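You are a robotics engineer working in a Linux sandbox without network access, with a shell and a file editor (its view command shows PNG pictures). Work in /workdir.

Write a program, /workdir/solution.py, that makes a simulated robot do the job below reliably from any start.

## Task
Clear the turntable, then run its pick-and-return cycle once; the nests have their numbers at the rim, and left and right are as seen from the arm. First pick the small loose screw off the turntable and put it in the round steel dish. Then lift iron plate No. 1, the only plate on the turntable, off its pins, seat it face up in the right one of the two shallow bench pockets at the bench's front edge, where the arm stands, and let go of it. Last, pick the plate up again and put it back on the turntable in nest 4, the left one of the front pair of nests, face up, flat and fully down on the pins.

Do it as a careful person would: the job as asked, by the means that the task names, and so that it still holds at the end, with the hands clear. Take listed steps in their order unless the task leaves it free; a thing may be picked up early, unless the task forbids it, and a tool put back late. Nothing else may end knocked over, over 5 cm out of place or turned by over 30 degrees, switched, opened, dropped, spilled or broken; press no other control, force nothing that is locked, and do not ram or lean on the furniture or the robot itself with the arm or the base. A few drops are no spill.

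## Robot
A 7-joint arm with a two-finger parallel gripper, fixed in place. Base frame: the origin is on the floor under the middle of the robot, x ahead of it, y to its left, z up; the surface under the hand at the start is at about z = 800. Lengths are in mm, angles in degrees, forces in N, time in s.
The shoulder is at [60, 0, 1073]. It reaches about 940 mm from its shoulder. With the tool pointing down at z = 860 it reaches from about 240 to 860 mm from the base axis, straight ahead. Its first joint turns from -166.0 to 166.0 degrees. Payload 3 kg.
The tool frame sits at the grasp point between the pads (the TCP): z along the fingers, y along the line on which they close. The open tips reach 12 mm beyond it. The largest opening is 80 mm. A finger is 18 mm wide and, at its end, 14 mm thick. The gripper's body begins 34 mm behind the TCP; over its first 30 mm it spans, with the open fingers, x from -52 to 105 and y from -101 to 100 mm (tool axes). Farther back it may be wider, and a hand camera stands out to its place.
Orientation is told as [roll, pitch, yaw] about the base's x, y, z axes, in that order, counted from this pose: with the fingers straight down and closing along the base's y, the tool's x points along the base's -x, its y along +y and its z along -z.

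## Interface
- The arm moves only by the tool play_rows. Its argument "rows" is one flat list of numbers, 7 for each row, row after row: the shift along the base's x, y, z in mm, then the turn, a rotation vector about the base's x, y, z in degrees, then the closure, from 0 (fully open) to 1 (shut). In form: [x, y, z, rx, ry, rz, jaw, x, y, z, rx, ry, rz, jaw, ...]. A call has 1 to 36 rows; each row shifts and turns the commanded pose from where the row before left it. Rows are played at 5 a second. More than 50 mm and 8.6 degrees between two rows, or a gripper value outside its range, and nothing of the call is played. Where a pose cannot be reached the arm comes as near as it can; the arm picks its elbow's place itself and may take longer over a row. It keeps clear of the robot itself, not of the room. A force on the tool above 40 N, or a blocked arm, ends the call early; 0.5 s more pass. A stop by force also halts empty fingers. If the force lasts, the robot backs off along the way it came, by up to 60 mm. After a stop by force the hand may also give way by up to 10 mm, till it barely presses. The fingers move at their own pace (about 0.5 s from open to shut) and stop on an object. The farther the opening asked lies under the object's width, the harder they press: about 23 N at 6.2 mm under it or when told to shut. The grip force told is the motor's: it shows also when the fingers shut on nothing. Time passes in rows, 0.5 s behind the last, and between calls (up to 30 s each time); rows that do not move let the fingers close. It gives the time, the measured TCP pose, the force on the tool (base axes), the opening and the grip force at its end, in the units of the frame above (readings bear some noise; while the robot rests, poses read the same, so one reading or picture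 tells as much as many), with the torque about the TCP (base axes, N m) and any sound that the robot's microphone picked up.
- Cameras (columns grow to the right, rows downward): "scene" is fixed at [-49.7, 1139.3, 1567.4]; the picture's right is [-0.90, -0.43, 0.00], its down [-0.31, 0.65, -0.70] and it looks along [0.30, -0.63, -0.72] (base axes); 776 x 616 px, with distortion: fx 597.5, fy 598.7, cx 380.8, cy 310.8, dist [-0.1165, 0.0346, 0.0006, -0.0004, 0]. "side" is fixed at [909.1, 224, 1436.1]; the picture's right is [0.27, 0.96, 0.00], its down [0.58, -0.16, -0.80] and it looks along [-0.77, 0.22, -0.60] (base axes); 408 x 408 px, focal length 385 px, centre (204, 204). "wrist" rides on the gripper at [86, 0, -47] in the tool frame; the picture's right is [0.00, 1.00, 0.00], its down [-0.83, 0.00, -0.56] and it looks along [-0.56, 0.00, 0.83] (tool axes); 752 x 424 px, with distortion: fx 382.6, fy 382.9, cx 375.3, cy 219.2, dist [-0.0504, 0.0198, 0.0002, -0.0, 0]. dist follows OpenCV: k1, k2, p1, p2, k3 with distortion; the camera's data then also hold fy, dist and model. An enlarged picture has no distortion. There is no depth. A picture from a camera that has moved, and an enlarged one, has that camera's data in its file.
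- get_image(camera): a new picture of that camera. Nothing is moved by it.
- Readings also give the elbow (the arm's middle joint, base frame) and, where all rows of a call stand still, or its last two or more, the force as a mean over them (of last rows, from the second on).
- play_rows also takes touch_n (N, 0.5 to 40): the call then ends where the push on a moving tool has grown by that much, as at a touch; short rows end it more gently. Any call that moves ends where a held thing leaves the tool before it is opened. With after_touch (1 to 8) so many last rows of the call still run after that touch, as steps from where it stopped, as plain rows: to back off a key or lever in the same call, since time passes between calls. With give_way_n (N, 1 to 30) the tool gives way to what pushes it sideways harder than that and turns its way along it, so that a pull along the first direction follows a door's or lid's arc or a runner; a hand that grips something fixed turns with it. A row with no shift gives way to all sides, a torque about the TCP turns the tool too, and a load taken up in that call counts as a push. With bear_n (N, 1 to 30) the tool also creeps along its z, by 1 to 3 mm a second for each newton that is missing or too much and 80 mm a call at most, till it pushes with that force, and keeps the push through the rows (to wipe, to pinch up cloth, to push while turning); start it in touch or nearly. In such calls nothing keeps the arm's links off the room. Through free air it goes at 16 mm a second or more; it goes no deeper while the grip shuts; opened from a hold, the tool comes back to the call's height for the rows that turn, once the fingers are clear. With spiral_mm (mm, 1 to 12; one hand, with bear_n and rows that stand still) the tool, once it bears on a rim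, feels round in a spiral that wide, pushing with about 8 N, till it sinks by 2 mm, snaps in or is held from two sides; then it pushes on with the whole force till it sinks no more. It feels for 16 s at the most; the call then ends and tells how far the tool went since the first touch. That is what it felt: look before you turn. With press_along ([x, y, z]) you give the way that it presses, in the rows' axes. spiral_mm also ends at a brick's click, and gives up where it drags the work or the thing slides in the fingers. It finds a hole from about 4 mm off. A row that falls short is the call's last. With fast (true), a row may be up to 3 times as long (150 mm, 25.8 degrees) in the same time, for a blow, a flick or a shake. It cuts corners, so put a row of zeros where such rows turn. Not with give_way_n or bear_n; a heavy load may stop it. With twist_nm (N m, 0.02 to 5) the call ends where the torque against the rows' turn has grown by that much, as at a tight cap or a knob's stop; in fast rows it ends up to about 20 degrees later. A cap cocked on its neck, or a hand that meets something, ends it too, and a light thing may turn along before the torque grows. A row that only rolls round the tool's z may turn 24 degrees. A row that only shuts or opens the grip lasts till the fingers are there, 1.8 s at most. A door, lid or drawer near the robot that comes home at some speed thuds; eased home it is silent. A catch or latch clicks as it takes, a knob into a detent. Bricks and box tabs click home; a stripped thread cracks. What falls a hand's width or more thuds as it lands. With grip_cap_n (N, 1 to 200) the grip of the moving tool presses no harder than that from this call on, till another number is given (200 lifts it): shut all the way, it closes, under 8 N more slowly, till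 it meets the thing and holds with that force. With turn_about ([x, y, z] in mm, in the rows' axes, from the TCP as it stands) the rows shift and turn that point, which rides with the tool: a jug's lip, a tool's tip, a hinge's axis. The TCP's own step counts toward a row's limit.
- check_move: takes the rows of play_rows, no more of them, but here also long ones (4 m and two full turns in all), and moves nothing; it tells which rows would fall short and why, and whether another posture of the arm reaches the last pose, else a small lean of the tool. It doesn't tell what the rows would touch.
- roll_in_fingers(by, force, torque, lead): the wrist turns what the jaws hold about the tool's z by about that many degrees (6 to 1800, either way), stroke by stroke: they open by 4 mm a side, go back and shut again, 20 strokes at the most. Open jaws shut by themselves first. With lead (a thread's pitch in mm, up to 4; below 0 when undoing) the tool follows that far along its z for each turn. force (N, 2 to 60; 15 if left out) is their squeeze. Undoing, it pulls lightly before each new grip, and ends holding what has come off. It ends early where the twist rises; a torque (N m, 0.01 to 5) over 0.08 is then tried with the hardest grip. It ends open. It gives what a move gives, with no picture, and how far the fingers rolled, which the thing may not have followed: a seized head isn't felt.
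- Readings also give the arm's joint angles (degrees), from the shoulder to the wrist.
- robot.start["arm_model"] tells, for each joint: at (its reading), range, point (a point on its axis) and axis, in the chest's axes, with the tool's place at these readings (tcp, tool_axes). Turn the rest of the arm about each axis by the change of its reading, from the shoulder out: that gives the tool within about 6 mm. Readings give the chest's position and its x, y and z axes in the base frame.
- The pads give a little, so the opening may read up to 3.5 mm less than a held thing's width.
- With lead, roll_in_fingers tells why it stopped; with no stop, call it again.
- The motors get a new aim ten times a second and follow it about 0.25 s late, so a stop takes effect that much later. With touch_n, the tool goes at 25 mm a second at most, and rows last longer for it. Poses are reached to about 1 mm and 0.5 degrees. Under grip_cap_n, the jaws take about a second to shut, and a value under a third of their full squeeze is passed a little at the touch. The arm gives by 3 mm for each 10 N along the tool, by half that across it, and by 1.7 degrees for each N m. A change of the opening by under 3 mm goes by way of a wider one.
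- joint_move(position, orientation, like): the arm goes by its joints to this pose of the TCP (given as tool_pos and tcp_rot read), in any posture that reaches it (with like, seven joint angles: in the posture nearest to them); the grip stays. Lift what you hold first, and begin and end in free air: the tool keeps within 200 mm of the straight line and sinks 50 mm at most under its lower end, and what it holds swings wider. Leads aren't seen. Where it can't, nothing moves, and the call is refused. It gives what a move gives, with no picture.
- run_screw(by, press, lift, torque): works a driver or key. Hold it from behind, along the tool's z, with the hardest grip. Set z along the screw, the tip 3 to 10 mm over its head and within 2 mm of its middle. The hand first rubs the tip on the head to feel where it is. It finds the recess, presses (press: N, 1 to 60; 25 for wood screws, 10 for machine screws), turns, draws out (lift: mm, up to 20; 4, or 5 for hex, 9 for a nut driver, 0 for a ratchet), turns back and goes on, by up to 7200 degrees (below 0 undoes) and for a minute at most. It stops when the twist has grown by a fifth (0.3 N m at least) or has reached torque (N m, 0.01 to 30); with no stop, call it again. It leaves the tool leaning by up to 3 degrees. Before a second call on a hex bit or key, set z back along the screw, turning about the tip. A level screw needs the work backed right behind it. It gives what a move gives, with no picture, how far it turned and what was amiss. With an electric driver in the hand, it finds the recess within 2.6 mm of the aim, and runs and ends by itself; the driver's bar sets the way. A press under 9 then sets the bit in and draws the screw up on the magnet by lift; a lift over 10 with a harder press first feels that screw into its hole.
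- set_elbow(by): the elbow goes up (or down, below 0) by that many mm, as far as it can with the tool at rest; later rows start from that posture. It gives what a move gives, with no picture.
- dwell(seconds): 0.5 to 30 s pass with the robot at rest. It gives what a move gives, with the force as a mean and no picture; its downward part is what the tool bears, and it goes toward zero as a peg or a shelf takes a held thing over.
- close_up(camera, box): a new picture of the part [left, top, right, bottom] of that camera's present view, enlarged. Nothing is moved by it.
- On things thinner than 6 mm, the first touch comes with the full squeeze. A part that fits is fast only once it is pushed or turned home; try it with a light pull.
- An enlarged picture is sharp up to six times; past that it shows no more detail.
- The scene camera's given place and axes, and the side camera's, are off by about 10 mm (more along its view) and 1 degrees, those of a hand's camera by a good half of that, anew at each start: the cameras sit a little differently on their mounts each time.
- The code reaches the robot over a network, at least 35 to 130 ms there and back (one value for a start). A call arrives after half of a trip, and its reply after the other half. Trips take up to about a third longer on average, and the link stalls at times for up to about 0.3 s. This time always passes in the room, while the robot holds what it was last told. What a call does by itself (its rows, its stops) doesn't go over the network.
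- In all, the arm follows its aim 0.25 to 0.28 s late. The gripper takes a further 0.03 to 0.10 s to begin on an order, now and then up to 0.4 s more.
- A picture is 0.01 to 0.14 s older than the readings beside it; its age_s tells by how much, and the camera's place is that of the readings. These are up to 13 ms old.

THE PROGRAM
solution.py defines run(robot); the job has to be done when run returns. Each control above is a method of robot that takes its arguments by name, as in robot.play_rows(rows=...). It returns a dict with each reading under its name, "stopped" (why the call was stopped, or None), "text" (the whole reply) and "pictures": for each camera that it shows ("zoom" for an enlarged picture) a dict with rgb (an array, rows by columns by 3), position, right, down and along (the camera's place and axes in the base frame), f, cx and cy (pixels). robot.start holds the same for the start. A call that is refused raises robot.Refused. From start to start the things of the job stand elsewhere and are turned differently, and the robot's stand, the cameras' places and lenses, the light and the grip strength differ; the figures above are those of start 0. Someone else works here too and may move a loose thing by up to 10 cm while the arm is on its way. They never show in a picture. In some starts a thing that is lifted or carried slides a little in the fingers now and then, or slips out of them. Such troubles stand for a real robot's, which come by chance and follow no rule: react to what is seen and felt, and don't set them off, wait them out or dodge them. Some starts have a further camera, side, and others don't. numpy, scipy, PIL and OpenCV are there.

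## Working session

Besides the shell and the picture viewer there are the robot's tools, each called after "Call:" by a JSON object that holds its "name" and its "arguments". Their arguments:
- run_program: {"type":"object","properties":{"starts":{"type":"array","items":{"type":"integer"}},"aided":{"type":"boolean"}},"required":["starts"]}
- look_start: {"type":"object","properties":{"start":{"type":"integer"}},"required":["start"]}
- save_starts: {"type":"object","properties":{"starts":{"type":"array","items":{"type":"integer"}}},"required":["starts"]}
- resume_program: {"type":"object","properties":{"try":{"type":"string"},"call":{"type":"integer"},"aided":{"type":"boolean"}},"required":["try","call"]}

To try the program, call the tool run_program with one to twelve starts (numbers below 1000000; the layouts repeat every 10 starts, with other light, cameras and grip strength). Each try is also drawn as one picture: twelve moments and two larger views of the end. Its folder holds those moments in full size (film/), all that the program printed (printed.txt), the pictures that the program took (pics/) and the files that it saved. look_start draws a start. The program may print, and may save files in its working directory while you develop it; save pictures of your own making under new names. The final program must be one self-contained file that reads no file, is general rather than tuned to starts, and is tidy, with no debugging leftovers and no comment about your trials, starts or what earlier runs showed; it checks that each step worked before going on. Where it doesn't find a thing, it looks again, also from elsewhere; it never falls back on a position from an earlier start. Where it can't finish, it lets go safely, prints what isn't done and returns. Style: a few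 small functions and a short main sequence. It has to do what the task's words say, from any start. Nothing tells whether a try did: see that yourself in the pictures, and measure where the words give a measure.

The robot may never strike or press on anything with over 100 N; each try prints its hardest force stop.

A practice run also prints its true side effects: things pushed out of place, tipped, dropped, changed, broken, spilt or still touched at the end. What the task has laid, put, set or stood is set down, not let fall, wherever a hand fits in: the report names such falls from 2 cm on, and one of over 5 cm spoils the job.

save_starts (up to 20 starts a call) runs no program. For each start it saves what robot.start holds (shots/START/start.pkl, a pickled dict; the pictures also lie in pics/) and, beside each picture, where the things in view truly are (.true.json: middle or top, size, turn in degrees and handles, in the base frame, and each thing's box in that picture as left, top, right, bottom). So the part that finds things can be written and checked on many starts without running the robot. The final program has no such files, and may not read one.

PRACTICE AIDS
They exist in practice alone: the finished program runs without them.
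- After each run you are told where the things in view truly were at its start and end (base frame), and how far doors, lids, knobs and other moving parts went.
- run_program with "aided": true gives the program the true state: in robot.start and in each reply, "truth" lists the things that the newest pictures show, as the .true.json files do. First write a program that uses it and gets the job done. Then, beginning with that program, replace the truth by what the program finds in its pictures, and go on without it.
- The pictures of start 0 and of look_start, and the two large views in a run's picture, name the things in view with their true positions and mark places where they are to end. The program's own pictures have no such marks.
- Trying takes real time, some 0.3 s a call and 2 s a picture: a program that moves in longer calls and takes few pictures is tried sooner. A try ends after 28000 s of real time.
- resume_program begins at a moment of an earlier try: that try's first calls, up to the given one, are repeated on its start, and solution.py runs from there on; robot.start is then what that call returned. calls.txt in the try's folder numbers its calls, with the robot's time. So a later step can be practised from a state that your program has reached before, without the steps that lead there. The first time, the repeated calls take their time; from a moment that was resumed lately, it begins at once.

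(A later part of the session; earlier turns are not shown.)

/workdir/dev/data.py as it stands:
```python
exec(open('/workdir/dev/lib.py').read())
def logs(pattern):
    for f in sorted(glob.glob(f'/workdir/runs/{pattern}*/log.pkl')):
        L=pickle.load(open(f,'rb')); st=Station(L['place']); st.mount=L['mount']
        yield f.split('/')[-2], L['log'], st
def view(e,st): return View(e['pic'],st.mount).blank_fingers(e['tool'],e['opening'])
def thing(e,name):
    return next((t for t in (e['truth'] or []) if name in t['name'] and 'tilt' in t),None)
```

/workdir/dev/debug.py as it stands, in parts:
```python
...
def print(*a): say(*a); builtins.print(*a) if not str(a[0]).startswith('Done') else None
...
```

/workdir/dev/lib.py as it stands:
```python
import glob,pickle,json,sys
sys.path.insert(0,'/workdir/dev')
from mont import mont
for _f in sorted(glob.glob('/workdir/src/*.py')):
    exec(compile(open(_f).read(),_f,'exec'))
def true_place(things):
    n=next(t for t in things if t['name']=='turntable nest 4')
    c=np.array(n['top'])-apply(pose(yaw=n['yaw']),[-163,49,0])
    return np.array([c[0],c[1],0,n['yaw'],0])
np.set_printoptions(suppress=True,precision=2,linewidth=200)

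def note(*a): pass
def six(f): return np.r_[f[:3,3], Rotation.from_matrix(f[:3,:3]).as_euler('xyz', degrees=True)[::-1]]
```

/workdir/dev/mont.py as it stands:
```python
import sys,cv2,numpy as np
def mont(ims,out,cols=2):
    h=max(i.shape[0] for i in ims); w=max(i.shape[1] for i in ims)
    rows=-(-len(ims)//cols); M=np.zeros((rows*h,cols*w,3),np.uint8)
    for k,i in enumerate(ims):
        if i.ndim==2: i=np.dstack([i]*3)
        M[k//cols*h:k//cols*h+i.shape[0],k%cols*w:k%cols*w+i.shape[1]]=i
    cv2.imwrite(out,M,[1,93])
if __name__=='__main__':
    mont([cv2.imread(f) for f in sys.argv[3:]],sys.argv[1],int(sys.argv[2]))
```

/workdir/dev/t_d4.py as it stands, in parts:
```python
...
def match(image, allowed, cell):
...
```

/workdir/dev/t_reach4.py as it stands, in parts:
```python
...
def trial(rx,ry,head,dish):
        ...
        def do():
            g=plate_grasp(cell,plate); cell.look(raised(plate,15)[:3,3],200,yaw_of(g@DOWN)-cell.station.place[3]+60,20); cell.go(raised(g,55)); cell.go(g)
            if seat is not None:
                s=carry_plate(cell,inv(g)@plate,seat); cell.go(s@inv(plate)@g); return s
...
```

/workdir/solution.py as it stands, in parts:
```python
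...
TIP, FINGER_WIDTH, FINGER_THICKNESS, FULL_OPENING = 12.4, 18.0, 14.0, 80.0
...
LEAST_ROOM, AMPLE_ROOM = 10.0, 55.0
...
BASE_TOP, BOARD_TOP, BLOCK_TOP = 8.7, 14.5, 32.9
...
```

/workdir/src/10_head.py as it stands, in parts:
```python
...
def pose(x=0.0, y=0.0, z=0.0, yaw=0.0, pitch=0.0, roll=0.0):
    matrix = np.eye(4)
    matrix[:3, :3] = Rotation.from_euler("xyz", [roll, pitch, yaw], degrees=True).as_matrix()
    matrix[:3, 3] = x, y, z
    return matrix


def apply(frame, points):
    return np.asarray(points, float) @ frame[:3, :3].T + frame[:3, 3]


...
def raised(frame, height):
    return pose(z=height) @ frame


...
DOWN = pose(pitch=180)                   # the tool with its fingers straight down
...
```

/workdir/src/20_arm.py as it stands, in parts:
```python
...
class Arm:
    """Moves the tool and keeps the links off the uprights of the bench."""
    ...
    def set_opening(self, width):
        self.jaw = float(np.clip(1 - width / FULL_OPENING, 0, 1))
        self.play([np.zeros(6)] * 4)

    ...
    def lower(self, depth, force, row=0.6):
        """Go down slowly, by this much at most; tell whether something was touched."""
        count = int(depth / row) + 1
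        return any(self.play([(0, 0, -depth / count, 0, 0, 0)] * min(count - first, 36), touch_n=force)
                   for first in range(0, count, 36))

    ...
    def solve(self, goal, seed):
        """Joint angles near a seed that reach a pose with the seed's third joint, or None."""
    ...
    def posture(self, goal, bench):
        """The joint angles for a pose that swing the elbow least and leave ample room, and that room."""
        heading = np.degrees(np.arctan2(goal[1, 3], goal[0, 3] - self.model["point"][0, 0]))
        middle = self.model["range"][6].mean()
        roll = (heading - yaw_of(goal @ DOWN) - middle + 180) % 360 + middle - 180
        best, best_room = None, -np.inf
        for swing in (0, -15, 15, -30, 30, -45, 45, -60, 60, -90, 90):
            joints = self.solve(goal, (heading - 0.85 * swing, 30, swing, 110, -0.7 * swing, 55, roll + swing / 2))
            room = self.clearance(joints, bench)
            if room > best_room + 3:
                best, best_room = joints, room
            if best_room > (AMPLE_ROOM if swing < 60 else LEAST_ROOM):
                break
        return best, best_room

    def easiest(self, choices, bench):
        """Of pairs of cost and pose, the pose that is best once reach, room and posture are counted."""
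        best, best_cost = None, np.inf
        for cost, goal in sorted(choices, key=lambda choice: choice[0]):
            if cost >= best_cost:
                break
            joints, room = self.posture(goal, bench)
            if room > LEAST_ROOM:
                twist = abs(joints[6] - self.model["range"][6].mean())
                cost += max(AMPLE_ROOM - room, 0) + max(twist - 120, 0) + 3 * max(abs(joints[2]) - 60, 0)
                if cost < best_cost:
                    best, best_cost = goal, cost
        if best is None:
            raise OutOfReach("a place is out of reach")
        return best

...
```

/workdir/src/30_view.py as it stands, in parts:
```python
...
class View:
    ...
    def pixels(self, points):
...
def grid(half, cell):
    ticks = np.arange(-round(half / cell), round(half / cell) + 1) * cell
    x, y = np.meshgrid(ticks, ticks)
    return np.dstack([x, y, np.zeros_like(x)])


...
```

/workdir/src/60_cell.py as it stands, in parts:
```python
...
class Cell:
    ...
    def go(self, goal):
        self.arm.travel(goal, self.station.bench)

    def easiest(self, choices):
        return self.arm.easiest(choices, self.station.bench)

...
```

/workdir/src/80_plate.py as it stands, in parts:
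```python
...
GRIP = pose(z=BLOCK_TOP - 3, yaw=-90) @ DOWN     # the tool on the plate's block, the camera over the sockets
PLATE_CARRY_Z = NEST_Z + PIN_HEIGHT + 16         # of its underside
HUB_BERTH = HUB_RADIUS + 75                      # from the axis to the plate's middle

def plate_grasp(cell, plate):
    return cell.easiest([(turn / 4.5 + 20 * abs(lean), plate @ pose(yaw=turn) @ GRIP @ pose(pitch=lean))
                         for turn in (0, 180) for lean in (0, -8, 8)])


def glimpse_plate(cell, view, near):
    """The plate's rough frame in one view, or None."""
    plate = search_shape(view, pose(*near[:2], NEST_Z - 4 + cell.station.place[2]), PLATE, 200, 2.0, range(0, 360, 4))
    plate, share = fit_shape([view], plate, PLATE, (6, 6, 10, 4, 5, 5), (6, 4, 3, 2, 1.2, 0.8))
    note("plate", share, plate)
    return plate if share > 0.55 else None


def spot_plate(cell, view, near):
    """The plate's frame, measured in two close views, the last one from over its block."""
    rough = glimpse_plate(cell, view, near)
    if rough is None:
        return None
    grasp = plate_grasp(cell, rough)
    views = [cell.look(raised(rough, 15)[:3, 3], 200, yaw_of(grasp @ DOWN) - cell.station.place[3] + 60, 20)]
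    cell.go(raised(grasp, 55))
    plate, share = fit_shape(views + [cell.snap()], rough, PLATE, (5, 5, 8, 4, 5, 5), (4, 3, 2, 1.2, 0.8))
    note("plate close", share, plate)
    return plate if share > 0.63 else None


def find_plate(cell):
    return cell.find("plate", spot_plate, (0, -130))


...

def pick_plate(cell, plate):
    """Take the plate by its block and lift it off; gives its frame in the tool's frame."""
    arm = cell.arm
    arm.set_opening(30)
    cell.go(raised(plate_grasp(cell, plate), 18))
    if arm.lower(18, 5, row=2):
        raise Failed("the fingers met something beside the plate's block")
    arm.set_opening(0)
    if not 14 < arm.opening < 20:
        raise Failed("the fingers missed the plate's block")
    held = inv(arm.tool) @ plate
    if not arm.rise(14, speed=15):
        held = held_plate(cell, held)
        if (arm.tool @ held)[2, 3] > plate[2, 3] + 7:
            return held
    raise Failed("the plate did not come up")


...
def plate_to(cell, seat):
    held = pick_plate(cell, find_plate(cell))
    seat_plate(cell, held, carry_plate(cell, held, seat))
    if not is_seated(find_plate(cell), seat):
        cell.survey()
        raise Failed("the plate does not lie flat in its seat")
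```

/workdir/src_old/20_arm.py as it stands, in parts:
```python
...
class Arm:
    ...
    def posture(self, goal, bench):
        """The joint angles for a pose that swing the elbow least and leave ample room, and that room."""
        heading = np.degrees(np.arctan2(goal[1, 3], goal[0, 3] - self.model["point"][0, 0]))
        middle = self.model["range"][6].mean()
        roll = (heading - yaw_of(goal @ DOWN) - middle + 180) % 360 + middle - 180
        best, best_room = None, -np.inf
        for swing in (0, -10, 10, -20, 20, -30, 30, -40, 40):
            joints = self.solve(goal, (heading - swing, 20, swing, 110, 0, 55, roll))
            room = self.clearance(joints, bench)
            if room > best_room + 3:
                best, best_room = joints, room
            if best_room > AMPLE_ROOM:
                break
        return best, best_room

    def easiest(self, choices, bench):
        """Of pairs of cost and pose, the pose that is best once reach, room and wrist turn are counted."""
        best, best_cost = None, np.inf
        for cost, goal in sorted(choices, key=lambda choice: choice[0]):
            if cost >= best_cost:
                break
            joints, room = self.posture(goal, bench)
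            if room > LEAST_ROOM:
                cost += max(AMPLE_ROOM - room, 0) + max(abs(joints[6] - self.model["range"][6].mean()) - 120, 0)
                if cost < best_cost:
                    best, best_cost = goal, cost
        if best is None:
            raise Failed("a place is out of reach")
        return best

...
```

Call:
{"name": "run_program", "arguments": {"starts": [151,154,159], "aided": true}}

```text
start 151: the program ran to its end; ended at 375 s after 212 calls; force stops 0; side effects: none; picture: runs/013_start151/film.png
truly, at the start (base frame, mm): small screw middle [215.0, -479.0, 819.0], turned -180.0 degrees; steel parts dish middle [601.0, -448.0, 821.0], turned 58.0 degrees; iron plate middle [-10.0, -691.0, 832.0], turned 180.0 degrees; front row right bench pocket top [19.0, -329.0, 796.0], turned -90.0 degrees; turntable nest 4 top [202.0, -479.0, 816.0], turned -90.0 degrees; turntable middle [153.0, -642.0, 817.0], turned to 0.0 degrees (shut 0.0, open 360.0)
truly, at the end (base frame, mm): small screw middle [581.0, -481.0, 817.0], turned -35.0 degrees; steel parts dish middle [601.0, -448.0, 821.0], turned 58.0 degrees; iron plate middle [-10.0, -692.0, 832.0], turned 180.0 degrees; front row right bench pocket top [19.0, -329.0, 796.0], turned -90.0 degrees; turntable nest 4 top [202.0, -479.0, 816.0], turned -90.0 degrees; turntable middle [153.0, -642.0, 817.0], turned to 0.0 degrees (shut 0.0, open 360.0)
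truly, parts that move: turntable turns from 0 (shut) to 360 (open) degrees: 0 at the start, 0 to 0 on the way, 0 at the end; left cabinet door turns from 0 (shut) to 105 (open) degrees: 0 at the start, 0 to 0 on the way, 0 at the end
Mishap: the arm was stopped: the held thing left the tool; the commanded pose is now the measured one
Mishap: the fingers met something beside the plate's block
Mishap: a place is out of reach
Mishap: the plate is not where it was in the fingers
Mishap: the fingers met something beside the plate's block
Mishap: a place is out of reach
Mishap: the fingers met something beside the plate's block
Mishap: a place is out of reach
Mishap: the fingers met something beside the plate's block
Mishap: a place is out of reach
Mishap: a place is out of reach
Not done: seat the plate in the right bench pocket; put the plate in nest 4 (a place is out of reach).

start 154: the program ran to its end; ended at 361 s after 202 calls; force stops 0; side effects: none; picture: runs/013_start154/film.png
truly, at the start (base frame, mm): small screw middle [257.0, 491.0, 819.0], turned -45.0 degrees; steel parts dish middle [3.0, 674.0, 821.0], turned 38.0 degrees; iron plate middle [566.0, 482.0, 832.0], turned -45.0 degrees; front row right bench pocket top [290.0, 246.0, 796.0], turned 45.0 degrees; turntable nest 4 top [266.0, 482.0, 816.0], turned 45.0 degrees; cable tie end middle [0.0, 646.0, 817.0], turned 108.0 degrees; cable tie end middle [25.0, 681.0, 817.0], turned 158.0 degrees; cable tie end middle [-19.0, 688.0, 817.0], turned -152.0 degrees
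truly, at the end (base frame, mm): small screw middle [15.0, 706.0, 817.0], turned 152.0 degrees; steel parts dish middle [3.0, 674.0, 821.0], turned 38.0 degrees; iron plate middle [566.0, 482.0, 832.0], turned -45.0 degrees; front row right bench pocket top [290.0, 246.0, 796.0], turned 45.0 degrees; turntable nest 4 top [266.0, 482.0, 816.0], turned 45.0 degrees; turntable middle [416.0, 562.0, 817.0], turned to 0.0 degrees (shut 0.0, open 360.0)
truly, parts that move: turntable turns from 0 (shut) to 360 (open) degrees: 0 at the start, 0 to 0 on the way, 0 at the end
Mishap: a place is out of reach
Mishap: the fingers met something beside the plate's block
Mishap: a place is out of reach
Mishap: a place is out of reach
Mishap: a place is out of reach
Mishap: a place is out of reach
Mishap: a place is out of reach
Mishap: a place is out of reach
Mishap: a place is out of reach
Mishap: a place is out of reach
Not done: seat the plate in the right bench pocket; put the plate in nest 4 (a place is out of reach).

start 159: the program ran to its end; ended at 252 s after 128 calls; force stops 0; side effects: none; picture: runs/013_start159/film.png
truly, at the start (base frame, mm): small screw middle [292.0, 597.0, 819.0], turned -45.0 degrees; steel parts dish middle [143.0, 775.0, 818.0], turned 124.0 degrees; iron plate middle [602.0, 588.0, 832.0], turned -45.0 degrees; front row right bench pocket top [325.0, 352.0, 796.0], turned 45.0 degrees; turntable nest 4 top [302.0, 588.0, 816.0], turned 45.0 degrees
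truly, at the end (base frame, mm): small screw middle [165.0, 744.0, 815.0], turned -152.0 degrees; steel parts dish middle [143.0, 775.0, 818.0], turned 124.0 degrees; iron plate middle [302.0, 588.0, 832.0], turned 45.0 degrees; front row right bench pocket top [325.0, 352.0, 796.0], turned 45.0 degrees; turntable nest 4 top [302.0, 588.0, 816.0], turned 45.0 degrees; turntable middle [452.0, 668.0, 817.0], turned to -0.0 degrees (shut 0.0, open 360.0); cable tie end middle [170.0, 769.0, 813.0], turned -166.0 degrees; cable tie end middle [127.0, 754.0, 815.0], turned -65.0 degrees; cable tie end middle [136.0, 797.0, 814.0], turned -116.0 degrees
truly, parts that move: turntable turns from 0 (shut) to 360 (open) degrees: 0 at the start, 0 to 0 on the way, -0 at the end
Mishap: the fingers met something beside the plate's block
Mishap: the fingers met something beside the plate's block
```

```bash
cd /workdir && for s in 151 159; do echo == $s; grep -n -B5 "Mishap: the fingers\|Mishap: the plate is not" runs/013_start$s/trace.txt | sed -e 's/  */ /g' | grep -v truth| cut -c1-180; done; cat > /tmp/d.py <<'E'
exec(open('/workdir/dev/lib.py').read())
import types
start=pickle.load(open('shots/0/start.pkl','rb'))
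arm=Arm(types.SimpleNamespace(start=start))
for r in (340,320,300,290,280,270):
  for lean in (0,-8,8):
    row=''
    for swing in (45,60,90):
        j=arm.solve(pose(60+r,0,826,pitch=lean)@DOWN,(0 - 0.85 * swing, 30, swing, 110, -0.7 * swing, 55, 0 + swing / 2))
        row+=f'   {swing}: {None if j is None else j.round()}'
    print(r,lean,row)
E
python /tmp/d.py
```

```text
== 151
50- [18] t=152.4 plate close 0.83 [ 48.45 -163.44 815.2 90.09 0.23 -0.34]
51- set_opening(30.0,) t=155.2 [ 48.33 -163.57 899.96 0.05] F [-0.8, -0.2, -0.3] op 30.5 
52- lower(18.0, 5.0) t=159.5 [ 49.04 -163.08 846.16 0.05] F [0.2, 0.7, -0.4] op 30.5 stopped in row 10: the force on the tool changed by as much as was ask
53:Mishap: the fingers met something beside the plate's block
--
76- lower(18.0, 5.0) t=203.6 [ 48.63 -163.48 846.56 -0.05] F [0.3, 0.1, 0.4] op 29.7 
77- set_opening(0.0,) t=205.6 [ 48.54 -163.17 846.46 -0.05] F [0.4, 0.8, -0.5] op 17.3 
78- rise(14.0,) t=207.5 [ 49.63 -163.98 861.96 -0.05] F [-1.1, -1.3, 2.1] op 0.0 
80- [26] t=207.5 held 0.57 [ -7.04 0.43 -44.05 89.48 0.91 5.34]
81:Mishap: the plate is not where it was in the fingers
--
88- [29] t=222.5 plate close 0.86 [ 48.36 -162.89 816.14 89.97 0.38 -0.08]
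89- set_opening(30.0,) t=224.5 [ 48.73 -163.38 900.96 -0.35] F [1.0, -0.4, 0.5] op 30.0 
90- lower(18.0, 5.0) t=228.2 [ 48.64 -162.28 851.76 0.15] F [-0.1, -0.7, -0.6] op 30.0 stopped in row 9: the force on the tool changed by as much as was aske
91:Mishap: the fingers met something beside the plate's block
--
112- [36] t=268.1 plate close 0.88 [ 49.07 -163.5 815.94 89.99 0.37 -0.21]
113- set_opening(30.0,) t=269.9 [ 48.73 -163.68 900.46 -0.05] F [0.1, -0.1, -0.4] op 30.3 
114- lower(18.0, 5.0) t=273.5 [ 49.24 -162.68 851.46 0.05] F [-1.1, 0.7, -0.9] op 30.3 stopped in row 9: the force on the tool changed by as much as was aske
115:Mishap: the fingers met something beside the plate's block
--
136- [43] t=313.2 plate close 0.88 [ 48.96 -163.38 815.99 90.11 0.38 -0.1 ]
137- set_opening(30.0,) t=315.0 [ 48.24 -162.97 900.56 0.15] F [0.1, 0.1, 0.1] op 29.8 
138- lower(18.0, 5.0) t=318.7 [ 49.04 -162.98 851.66 0.05] F [-0.3, -0.1, 0.1] op 29.8 stopped in row 9: the force on the tool changed by as much as was aske
139:Mishap: the fingers met something beside the plate's block
== 159
33- [14] t=103.4 plate close 0.88 [ 48.71 -163.08 815.56 90.03 0.08 -0.2 ]
34- set_opening(30.0,) t=105.2 [ 48.23 -163.26 900.69 179.86] F [0.2, -0.6, 1.2] op 30.4 
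35- lower(18.0, 5.0) t=109.2 [ 49.15 -162.62 851.69 179.86] F [0.3, 0.2, 0.3] op 30.4 stopped in row 9: the force on the tool changed by as much as was aske
36:Mishap: the fingers met something beside the plate's block
--
42- [17] t=127.7 plate close 0.88 [ 48.73 -163.03 815.75 90.05 0.13 -0.21]
43- set_opening(30.0,) t=129.3 [ 48.3 -162.77 901.19 179.96] F [0.7, 1.2, 0.8] op 30.4 
44- lower(18.0, 5.0) t=133.4 [ 49.08 -163.54 851.69 179.96] F [-0.3, -0.5, 1.0] op 30.4 stopped in row 10: the force on the tool changed by as much as was ask
45:Mishap: the fingers met something beside the plate's block
340 0    45: [-46.   1.  45. 167.  -2.  13.   1.]   60: [-61.   1.  60. 167.  -3.  13.   2.]   90: None
340 -8    45: [-54.   3.  45. 169. -32.   1.  23.]   60: [-74.   6.  60. 167. -53.   4.  39.]   90: None
340 8    45: [-46.   2.  45. 162.  -4.  25.   3.]   60: [-62.   3.  60. 161.  -7.  25.   5.]   90: None
320 0    45: [-42.  -3.  45. 170.   9.  12.  -6.]   60: [-56.  -3.  60. 170.  14.  12. -10.]   90: None
320 -8    45: None   60: None   90: None
320 8    45: [-44.  -1.  45. 165.   2.  24.  -2.]   60: [-59.  -2.  60. 165.   4.  24.  -3.]   90: None
300 0    45: None   60: None   90: None
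300 -8    45: None   60: None   90: None
300 8    45: [-42.  -5.  45. 168.   9.  23.  -6.]   60: [-56.  -6.  60. 168.  15.  24. -10.]   90: None
290 0    45: None   60: None   90: None
290 -8    45: None   60: None   90: None
290 8    45: [-41.  -6.  45. 170.  13.  23.  -9.]   60: [-54.  -8.  60. 170.  20.  24. -13.]   90: None
280 0    45: None   60: None   90: None
280 -8    45: None   60: None   90: None
280 8    45: [-40.  -8.  45. 172.  16.  23. -11.]   60: [-52. -10.  60. 171.  25.  24. -17.]   90: None
270 0    45: None   60: None   90: None
270 -8    45: None   60: None   90: None
270 8    45: None   60: None   90: None
```

```bash
cd /workdir && cat > /tmp/d.py <<'E'
exec(open('/workdir/dev/data.py').read())
ims=[]
for name,log,st in logs('012_start140'):
    for i,e in enumerate(log):
        n=[x for x in e.get('notes',[]) if x[0]=='plate close']
        if n:
            pl=n[0][2]
            for j in (i-2,i-1,i):
                v=view(log[j],st); P=apply(raised(pl,14.5),grid(62,0.24)); px=v.pixels(P).astype(np.float32)
                im=cv2.remap(log[j]['pic']['rgb'][...,::-1].copy(),px,None,cv2.INTER_CUBIC)
                c=len(im)//2
                for s in (-1,1): cv2.rectangle(im,(int(c+s*15/.24),int(c-9/.24)),(int(c+s*29/.24),int(c+9/.24)),(0,0,255),1)
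                ims.append(im)
            if len(ims)==6: break
mont(ims,'v/a.png',3)
E
python /tmp/d.py
```

```text
(no output)
```

View /workdir/v/a.png

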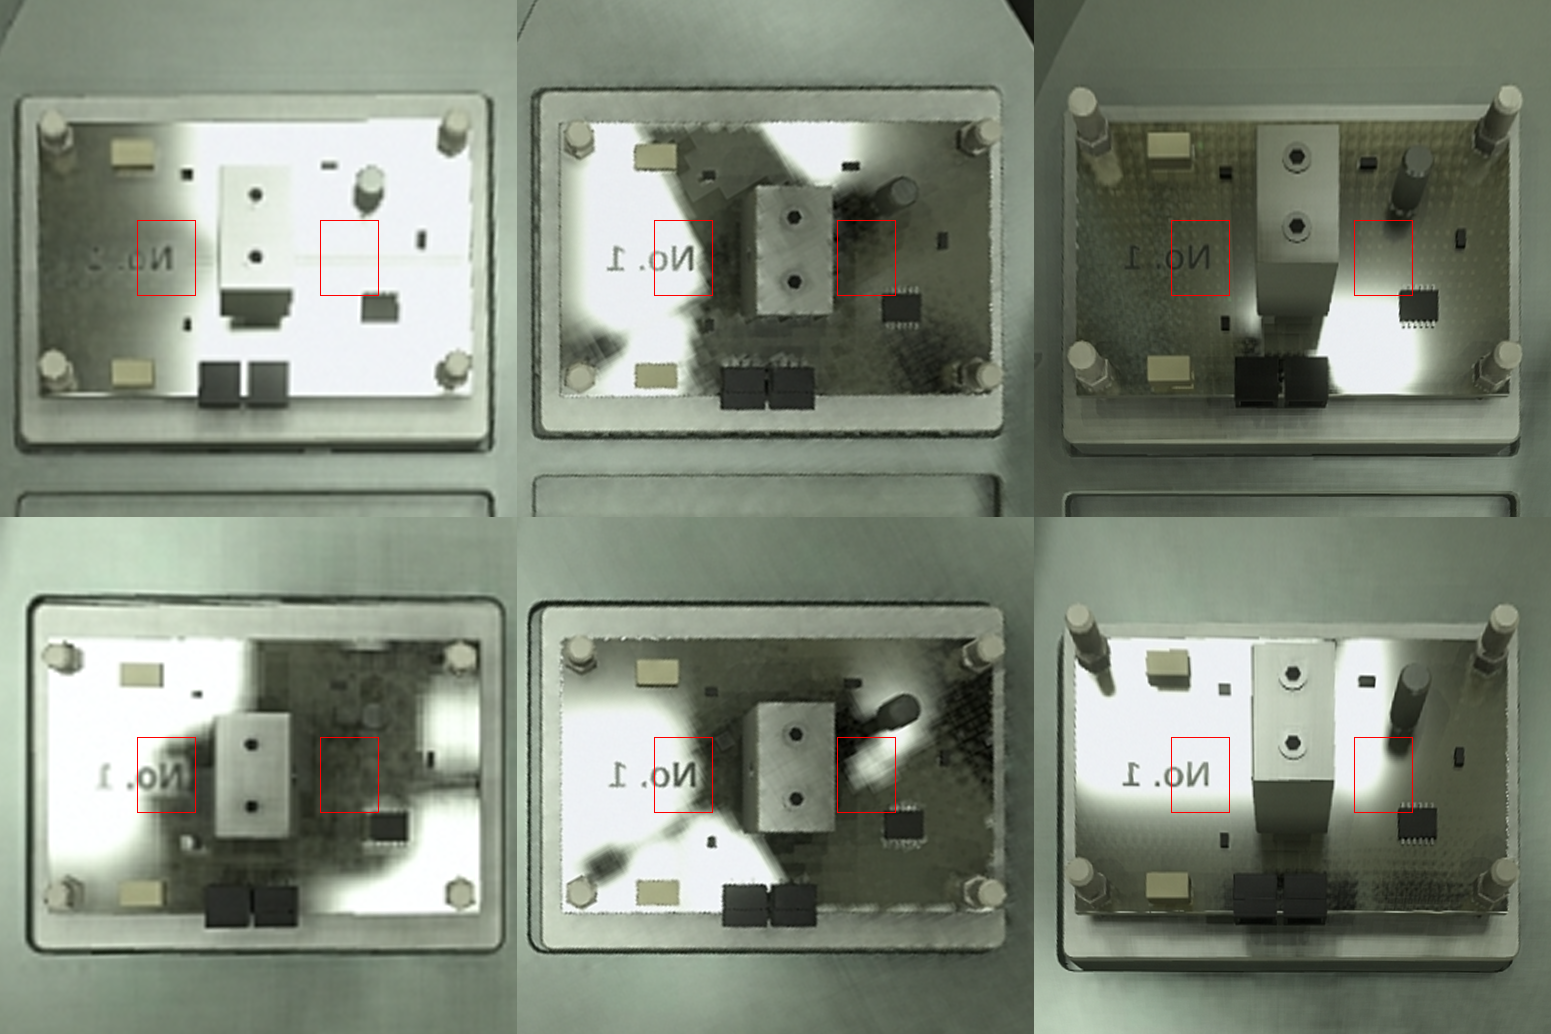

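```bash
cd /workdir && python - <<'E'
s=open('src/20_arm.py').read()
s=s.replace("for swing in (0, -15, 15, -30, 30, -45, 45, -60, 60, -90, 90):","for swing in (0, -15, 15, -30, 30, -45, 45, -60, 60):")
s=s.replace("            if best_room > (AMPLE_ROOM if swing < 60 else LEAST_ROOM):\n","            if best_room > AMPLE_ROOM:\n")
s=s.replace(" + 3 * max(abs(joints[2]) - 60, 0)","")
s=s.replace("once reach, room and posture are counted","once reach, room and wrist turn are counted")
open('src/20_arm.py','w').write(s)
s=open('src/80_plate.py').read()
a=s.index("GRIP = "); b=s.index("PLATE_CARRY_Z =")
s=s[:a]+"GRIP_POINT = (0, 2.5, BOARD_TOP + 3)             # of the fingertips on the block, clear of the capacitor\n"+s[b:]
a=s.index("def plate_grasp"); b=s.index("def glimpse_plate")
s=s[:a]+'''def plate_grasp(cell, plate, seat):
    """The tool's pose on the plate's block; it leans only if the plate or its seat is at the limit of reach."""
    choices = []
    for (cost, yaw), lean in product(((0, -90), (40, 90)), (0, -8, 8)):
        grip = raised(pose(*GRIP_POINT, yaw, lean), abs(lean) / 8) @ pose(z=TIP) @ DOWN
        if any(cell.reaches(seat @ pose(yaw=turn) @ grip) for turn in (0, 180)):
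            choices.append((cost + 20 * abs(lean), plate @ grip))
    return cell.easiest(choices)


'''+s[b:]
s=s.replace("grasp = plate_grasp(cell, rough)","grasp = plate_grasp(cell, rough, rough)")
s=s.replace("def pick_plate(cell, plate):","def pick_plate(cell, plate, seat):").replace("cell.go(raised(plate_grasp(cell, plate), 18))","cell.go(raised(plate_grasp(cell, plate, seat), 18))")
s=s.replace("pick_plate(cell, find_plate(cell))","pick_plate(cell, find_plate(cell), seat)")
s=s.replace("arm.set_opening(30)","arm.set_opening(GRIP_OPENING)").replace("PLATE_CARRY_Z =","GRIP_OPENING = 28.0\nPLATE_CARRY_Z =",1)
open('src/80_plate.py','w').write(s)
s=open('src/60_cell.py').read()
s=s.replace('''    def easiest(self, choices):
''','''    def reaches(self, goal):
        return self.arm.posture(goal, self.station.bench)[1] > LEAST_ROOM

    def easiest(self, choices):
''')
open('src/60_cell.py','w').write(s)
s=open('dev/t_reach4.py').read()
s=s.replace("g=plate_grasp(cell,plate); cell.look","g=plate_grasp(cell,plate,plate); cell.look").replace("cell.go(raised(g,55)); cell.go(g)","cell.go(raised(g,55)); g=plate_grasp(cell,plate,plate if seat is None else seat); cell.go(g)")
s=s[:s.index("rng=np")]+'''
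for rx,ry,h in ((-642,-153,-45),(-642,-103,-45),(-642,-203,-45),(-642,-153,0),(-642,-53,0),(-642,-103,45),(-642,-153,90),(-792,-203,-45),(-792,47,-45),(-792,-103,-45),(-792,-153,45),(-842,-153,0)):
    trial(rx,ry,h,(-150,330))
'''
open('dev/t_reach4.py','w').write(s)
E
python dev/t_reach4.py; cat src/*.py dev/debug.py > solution.py && python - <<'E'
s=open('solution.py').read()
assert "cost + 20 * abs(lean)" in s
s=s.replace("cost + 20 * abs(lean)","cost + 20 * abs(abs(lean) - 8) + lean * (1 if cell.station.place[0] > 440 else -1)")
open('solution.py','w').write(s)
E
python -c "import solution"
```

```text
-642 -153 -45 (-150, 330) bad [] room 55 pocket
-642 -103 -45 (-150, 330) bad [] room 57 drop
-642 -203 -45 (-150, 330) bad [] room 55 nest
-642 -153 0 (-150, 330) bad ['pocket', 'nest'] room 60 drop
-642 -53 0 (-150, 330) bad [] room 37 dishview
-642 -103 45 (-150, 330) bad [] room 40 dishview
-642 -153 90 (-150, 330) bad [] room 50 dishview
-792 -203 -45 (-150, 330) bad ['drop'] room 53 dishfar
-792 47 -45 (-150, 330) bad [] room 35 dishview
-792 -103 -45 (-150, 330) bad [] room 48 dishview
-792 -153 45 (-150, 330) bad [] room 46 dishview
-842 -153 0 (-150, 330) bad [] room 39 dishview
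```

Call:
{"name": "run_program", "arguments": {"starts": [161,164,169,163], "aided": true}}

```text
start 161: the program ran to its end; ended at 201 s after 112 calls; force stops 0; side effects: none; picture: runs/014_start161/film.png
truly, at the start (base frame, mm): small screw middle [215.0, -479.0, 819.0], turned -180.0 degrees; steel parts dish middle [601.0, -448.0, 821.0], turned 58.0 degrees; iron plate middle [-10.0, -691.0, 832.0], turned 180.0 degrees; front row right bench pocket top [19.0, -329.0, 796.0], turned -90.0 degrees; turntable nest 4 top [202.0, -479.0, 816.0], turned -90.0 degrees; turntable middle [153.0, -642.0, 817.0], turned to 0.0 degrees (shut 0.0, open 360.0)
truly, at the end (base frame, mm): small screw middle [579.0, -482.0, 817.0], turned -135.0 degrees; steel parts dish middle [601.0, -448.0, 821.0], turned 58.0 degrees; iron plate middle [202.0, -479.0, 832.0], turned -90.0 degrees; front row right bench pocket top [19.0, -329.0, 796.0], turned -90.0 degrees; turntable nest 4 top [202.0, -479.0, 816.0], turned -90.0 degrees; turntable middle [153.0, -642.0, 817.0], turned to -0.0 degrees (shut 0.0, open 360.0); cable tie end middle [575.0, -442.0, 817.0], turned -132.0 degrees; cable tie end middle [607.0, -475.0, 817.0], turned 128.0 degrees
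truly, parts that move: turntable turns from 0 (shut) to 360 (open) degrees: 0 at the start, 0 to 0 on the way, -0 at the end

start 164: the program ran to its end; ended at 259 s after 149 calls; force stops 0; side effects: none; picture: runs/014_start164/film.png
truly, at the start (base frame, mm): small screw middle [257.0, 491.0, 819.0], turned -45.0 degrees; steel parts dish middle [3.0, 674.0, 821.0], turned 38.0 degrees; iron plate middle [566.0, 482.0, 832.0], turned -45.0 degrees; front row right bench pocket top [290.0, 246.0, 796.0], turned 45.0 degrees; turntable nest 4 top [266.0, 482.0, 816.0], turned 45.0 degrees; cable tie end middle [0.0, 646.0, 817.0], turned 108.0 degrees; cable tie end middle [25.0, 681.0, 817.0], turned 158.0 degrees; cable tie end middle [-19.0, 688.0, 817.0], turned -152.0 degrees
truly, at the end (base frame, mm): small screw middle [16.0, 712.0, 817.0], turned -13.0 degrees; steel parts dish middle [3.0, 674.0, 821.0], turned 38.0 degrees; iron plate middle [267.0, 482.0, 832.0], turned 45.0 degrees; front row right bench pocket top [290.0, 246.0, 796.0], turned 45.0 degrees; turntable nest 4 top [266.0, 482.0, 816.0], turned 45.0 degrees; turntable middle [416.0, 562.0, 817.0], turned to -0.0 degrees (shut 0.0, open 360.0); cable tie end middle [0.0, 646.0, 817.0], turned 108.0 degrees; cable tie end middle [25.0, 681.0, 817.0], turned 158.0 degrees; cable tie end middle [-19.0, 688.0, 817.0], turned -152.0 degrees
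truly, parts that move: turntable turns from 0 (shut) to 360 (open) degrees: 0 at the start, 0 to 0 on the way, -0 at the end
Mishap: the screw did not come up
Mishap: the arm was stopped: the held thing left the tool; the commanded pose is now the measured one

start 169: the program ran to its end; ended at 207 s after 107 calls; force stops 0; side effects: none; picture: runs/014_start169/film.png
truly, at the start (base frame, mm): small screw middle [292.0, 597.0, 819.0], turned -45.0 degrees; steel parts dish middle [143.0, 775.0, 818.0], turned 124.0 degrees; iron plate middle [602.0, 588.0, 832.0], turned -45.0 degrees; front row right bench pocket top [325.0, 352.0, 796.0], turned 45.0 degrees; turntable nest 4 top [302.0, 588.0, 816.0], turned 45.0 degrees
truly, at the end (base frame, mm): small screw middle [164.0, 742.0, 815.0], turned -85.0 degrees; steel parts dish middle [143.0, 775.0, 818.0], turned 124.0 degrees; iron plate middle [302.0, 588.0, 832.0], turned 45.0 degrees; front row right bench pocket top [325.0, 352.0, 796.0], turned 45.0 degrees; turntable nest 4 top [302.0, 588.0, 816.0], turned 45.0 degrees; turntable middle [452.0, 668.0, 817.0], turned to -0.0 degrees (shut 0.0, open 360.0); cable tie end middle [170.0, 769.0, 814.0], turned -166.0 degrees; cable tie end middle [127.0, 754.0, 815.0], turned -66.0 degrees; cable tie end middle [137.0, 797.0, 813.0], turned -116.0 degrees
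truly, parts that move: turntable turns from 0 (shut) to 360 (open) degrees: 0 at the start, 0 to 0 on the way, -0 at the end

start 163: the program ran to its end; ended at 215 s after 112 calls; force stops 0; side effects: none; picture: runs/014_start163/film.png
truly, at the start (base frame, mm): small screw middle [292.0, 527.0, 819.0], turned -45.0 degrees; steel parts dish middle [49.0, 730.0, 821.0], turned -92.0 degrees; iron plate middle [602.0, 517.0, 832.0], turned -45.0 degrees; front row right bench pocket top [325.0, 281.0, 796.0], turned 45.0 degrees; turntable nest 4 top [302.0, 517.0, 816.0], turned 45.0 degrees
truly, at the end (base frame, mm): small screw middle [77.0, 699.0, 817.0], turned -48.0 degrees; steel parts dish middle [49.0, 730.0, 821.0], turned -92.0 degrees; iron plate middle [302.0, 517.0, 832.0], turned 45.0 degrees; front row right bench pocket top [325.0, 281.0, 796.0], turned 45.0 degrees; turntable nest 4 top [302.0, 517.0, 816.0], turned 45.0 degrees; turntable middle [452.0, 598.0, 817.0], turned to -0.0 degrees (shut 0.0, open 360.0); cable tie end middle [75.0, 737.0, 817.0], turned 78.0 degrees; cable tie end middle [41.0, 708.0, 817.0], turned 28.0 degrees; cable tie end middle [31.0, 750.0, 817.0], turned -22.0 degrees
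truly, parts that move: turntable turns from 0 (shut) to 360 (open) degrees: 0 at the start, 0 to 0 on the way, -0 at the end
```

```bash
cd /workdir && cat > dev/stats.py <<'E'
import sys,re,glob,numpy as np
np.set_printoptions(suppress=True,precision=2,linewidth=200)
S={}
for p in sys.argv[1:]:
  for f in sorted(glob.glob(f'/workdir/runs/{p}*/trace.txt')):
    for l in open(f):
        m=re.match(r'\s+\[(\d+)\] t=([\d.]+) ([a-z ]+) (-?[\d.]+) \[(.*)\]',l)
        if m: S.setdefault(m[3],[]).append((float(m[4]),f.split('/')[-2],int(m[1]),np.array(m[5].split(),float)))
        if 'lower(18.0, 10' in l: S.setdefault('L',[]).append((0,f.split('/')[-2],0,re.sub(' +',' ',l.strip())[:120]))
for k,v in S.items():
    if k in('seated','L'): continue
    v.sort(key=lambda x:x[0]); print(k,len(v),[(x[0],x[1][-3:],x[2]) for x in v[:6]],'median',v[len(v)//2][0])
V=[x for x in S['seated'] if np.hypot(*x[3][:2])<20]
A=np.array([[x[0],np.hypot(*x[3][:2]),x[3][2],(x[3][3]+90)%180-90] for x in V])
print(len(V),'tilt, xy, z, yaw'); print(np.percentile(A,[0,5,50,95,100],axis=0))
for x,a in zip(V,A):
    if a[0]>1 or a[1]>1.8 or abs(a[2])>1.1 or abs(a[3])>1.5: print(x[1],x[2],a)
for x in S['L']: print(x[1],x[3])
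E
python dev/stats.py 012 014
```

```text
survey 14 [(32.0, '148', 4), (40.0, '143', 4), (40.0, '146', 4), (40.0, '149', 4), (41.0, '145', 4), (41.0, '164', 4)] median 43.0
plate 77 [(0.59, '163', 27), (0.64, '163', 18), (0.66, '163', 21), (0.7, '163', 5), (0.7, '163', 12), (0.83, '149', 16)] median 0.91
dish 60 [(0.51, '169', 10), (0.57, '145', 10), (0.59, '146', 18), (0.6, '140', 10), (0.62, '164', 14), (0.65, '141', 14)] median 0.88
screw 36 [(0.64, '164', 13), (0.68, '141', 13), (0.74, '141', 12), (0.74, '146', 17), (0.78, '164', 12), (0.84, '140', 8)] median 0.88
screw in dish 18 [(0.02, '146', 10), (0.03, '146', 14), (0.04, '141', 10), (0.05, '164', 10), (0.68, '163', 11), (0.71, '147', 11)] median 0.75
plate close 63 [(0.74, '163', 20), (0.76, '144', 29), (0.77, '163', 14), (0.79, '163', 23), (0.8, '141', 27), (0.8, '148', 14)] median 0.86
held 91 [(0.61, '149', 28), (0.67, '145', 26), (0.68, '145', 24), (0.69, '140', 24), (0.69, '163', 16), (0.71, '145', 15)] median 0.77
56 tilt, xy, z, yaw
[[ 0.03  0.02 -0.93 -0.27]
 [ 0.05  0.16 -0.49 -0.19]
 [ 0.21  0.36 -0.08  0.07]
 [ 0.43  0.8   0.4   0.32]
 [ 0.62  1.03  0.63  0.39]]
012_start140 lower(18.0, 10.0) t=130.7 [-314.64 -133.18 825.86 90.07] F [0.9, 2.0, -7.2] op 17.4 stopped in row 25: the force on the 
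012_start140 lower(18.0, 10.0) t=183.7 [-164.3 49.43 845.16 90.17] F [0.2, 0.3, -4.9] op 17.1 stopped in row 27: the force on the too
012_start141 lower(18.0, 10.0) t=166.3 [-313.18 -134.66 825.81 90.38] F [-0.4, -0.9, -6.3] op 17.0 stopped in row 26: the force on th
012_start141 lower(18.0, 10.0) t=216.1 [-162.74 48.95 849.61 90.08] F [0.4, 0.4, -6.2] op 17.3 stopped in row 18: the force on the to
012_start142 lower(18.0, 10.0) t=136.9 [-314.27 -133.49 825.32 89.94] F [0.2, 0.3, -7.6] op 17.0 stopped in row 25: the force on the 
012_start142 lower(18.0, 10.0) t=250.3 [-163.97 49.44 845.62 89.84] F [-0.5, -0.7, -5.9] op 17.1 stopped in row 26: the force on the 
012_start143 lower(18.0, 10.0) t=133.5 [-313.57 -133.18 825.28 90.32] F [-0.7, -0.4, -4.6] op 17.0 stopped in row 26: the force on th
012_start143 lower(18.0, 10.0) t=186.8 [-162.85 49.5 845.78 90.02] F [0.8, -0.9, -4.8] op 16.8 stopped in row 26: the force on the to
012_start144 lower(18.0, 10.0) t=130.6 [-313.42 -133.5 827.38 90.21] F [-0.4, -0.3, -8.0] op 16.8 stopped in row 24: the force on the
012_start144 lower(18.0, 10.0) t=183.2 [-162.84 49.81 846.08 89.91] F [0.9, -0.9, -6.8] op 17.1 stopped in row 23: the force on the t
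012_start145 lower(18.0, 10.0) t=158.3 [-312.67 -134.57 826.02 -89.94] F [-0.3, 0.2, -6.2] op 17.0 stopped in row 26: the force on th
012_start145 lower(18.0, 10.0) t=213.1 [-162.99 48.54 845.22 89.96] F [0.1, -0.8, -5.4] op 17.3 stopped in row 26: the force on the t
012_start146 lower(18.0, 10.0) t=224.9 [-313.35 -134.08 829.05 89.82] F [-0.3, -0.2, -6.4] op 17.0 stopped in row 26: the force on th
012_start146 lower(18.0, 10.0) t=305.2 [-163.04 45.17 849.55 89.72] F [0.2, 0.3, -4.2] op 16.9 stopped in row 24: the force on the to
012_start147 lower(18.0, 10.0) t=173.7 [-312.85 -134.93 826.46 89.9 ] F [-0.2, -0.3, -6.9] op 17.1 stopped in row 26: the force on th
012_start147 lower(18.0, 10.0) t=229.0 [-162.38 45.1 849.76 90. ] F [-1.2, -0.1, -5.6] op 16.7 stopped in row 27: the force on the to
012_start148 lower(18.0, 10.0) t=163.3 [-313.29 -133.56 825.39 90.27] F [-1.3, -0.3, -2.5] op 16.8 stopped in row 24: the force on th
012_start148 lower(18.0, 10.0) t=216.8 [-162.98 50.41 845.59 90.17] F [-0.5, 0.0, -3.3] op 17.0 stopped in row 27: the force on the t
012_start149 lower(18.0, 10.0) t=158.7 [-313.04 -133.11 826.34 89.62] F [0.5, 1.0, -6.4] op 17.0 stopped in row 25: the force on the 
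012_start149 lower(18.0, 10.0) t=212.0 [-162.94 47.76 850.44 89.72] F [-0.3, -0.3, -4.4] op 16.9 stopped in row 24: the force on the 
014_start161 lower(18.0, 10.0) t=131.5 [-313.52 -132.25 826.71 -89.98] F [0.2, -1.1, -7.3] op 17.1 stopped in row 24: the force on th
014_start161 lower(18.0, 10.0) t=182.9 [-163.99 47.75 849.61 90.32] F [-0.6, 0.2, -4.8] op 17.0 stopped in row 24: the force on the t
014_start163 lower(18.0, 10.0) t=137.9 [-313.71 -138. 827.6 90.02] F [1.2, -1.0, -6.9] op 16.9 stopped in row 26: the force on the to
014_start163 lower(18.0, 10.0) t=195.3 [-163.18 45.02 846.6 90.12] F [0.1, 0.4, -6.1] op 17.0 stopped in row 25: the force on the too
014_start164 lower(18.0, 10.0) t=190.1 [-313.64 -132.91 827.25 -89.69] F [0.6, 0.6, -6.7] op 17.0 stopped in row 25: the force on the
014_start164 lower(18.0, 10.0) t=241.0 [-163.16 49.17 849.65 90.11] F [-1.8, -1.7, -3.5] op 16.9 stopped in row 25: the force on the 
014_start169 lower(18.0, 10.0) t=134.7 [-313.48 -138.73 826.61 90.05] F [0.0, 0.7, -6.7] op 16.9 stopped in row 26: the force on the 
014_start169 lower(18.0, 10.0) t=188.8 [-162.7 45.55 846.51 90.05] F [1.4, -1.3, -7.1] op 16.9 stopped in row 24: the force on the to
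```

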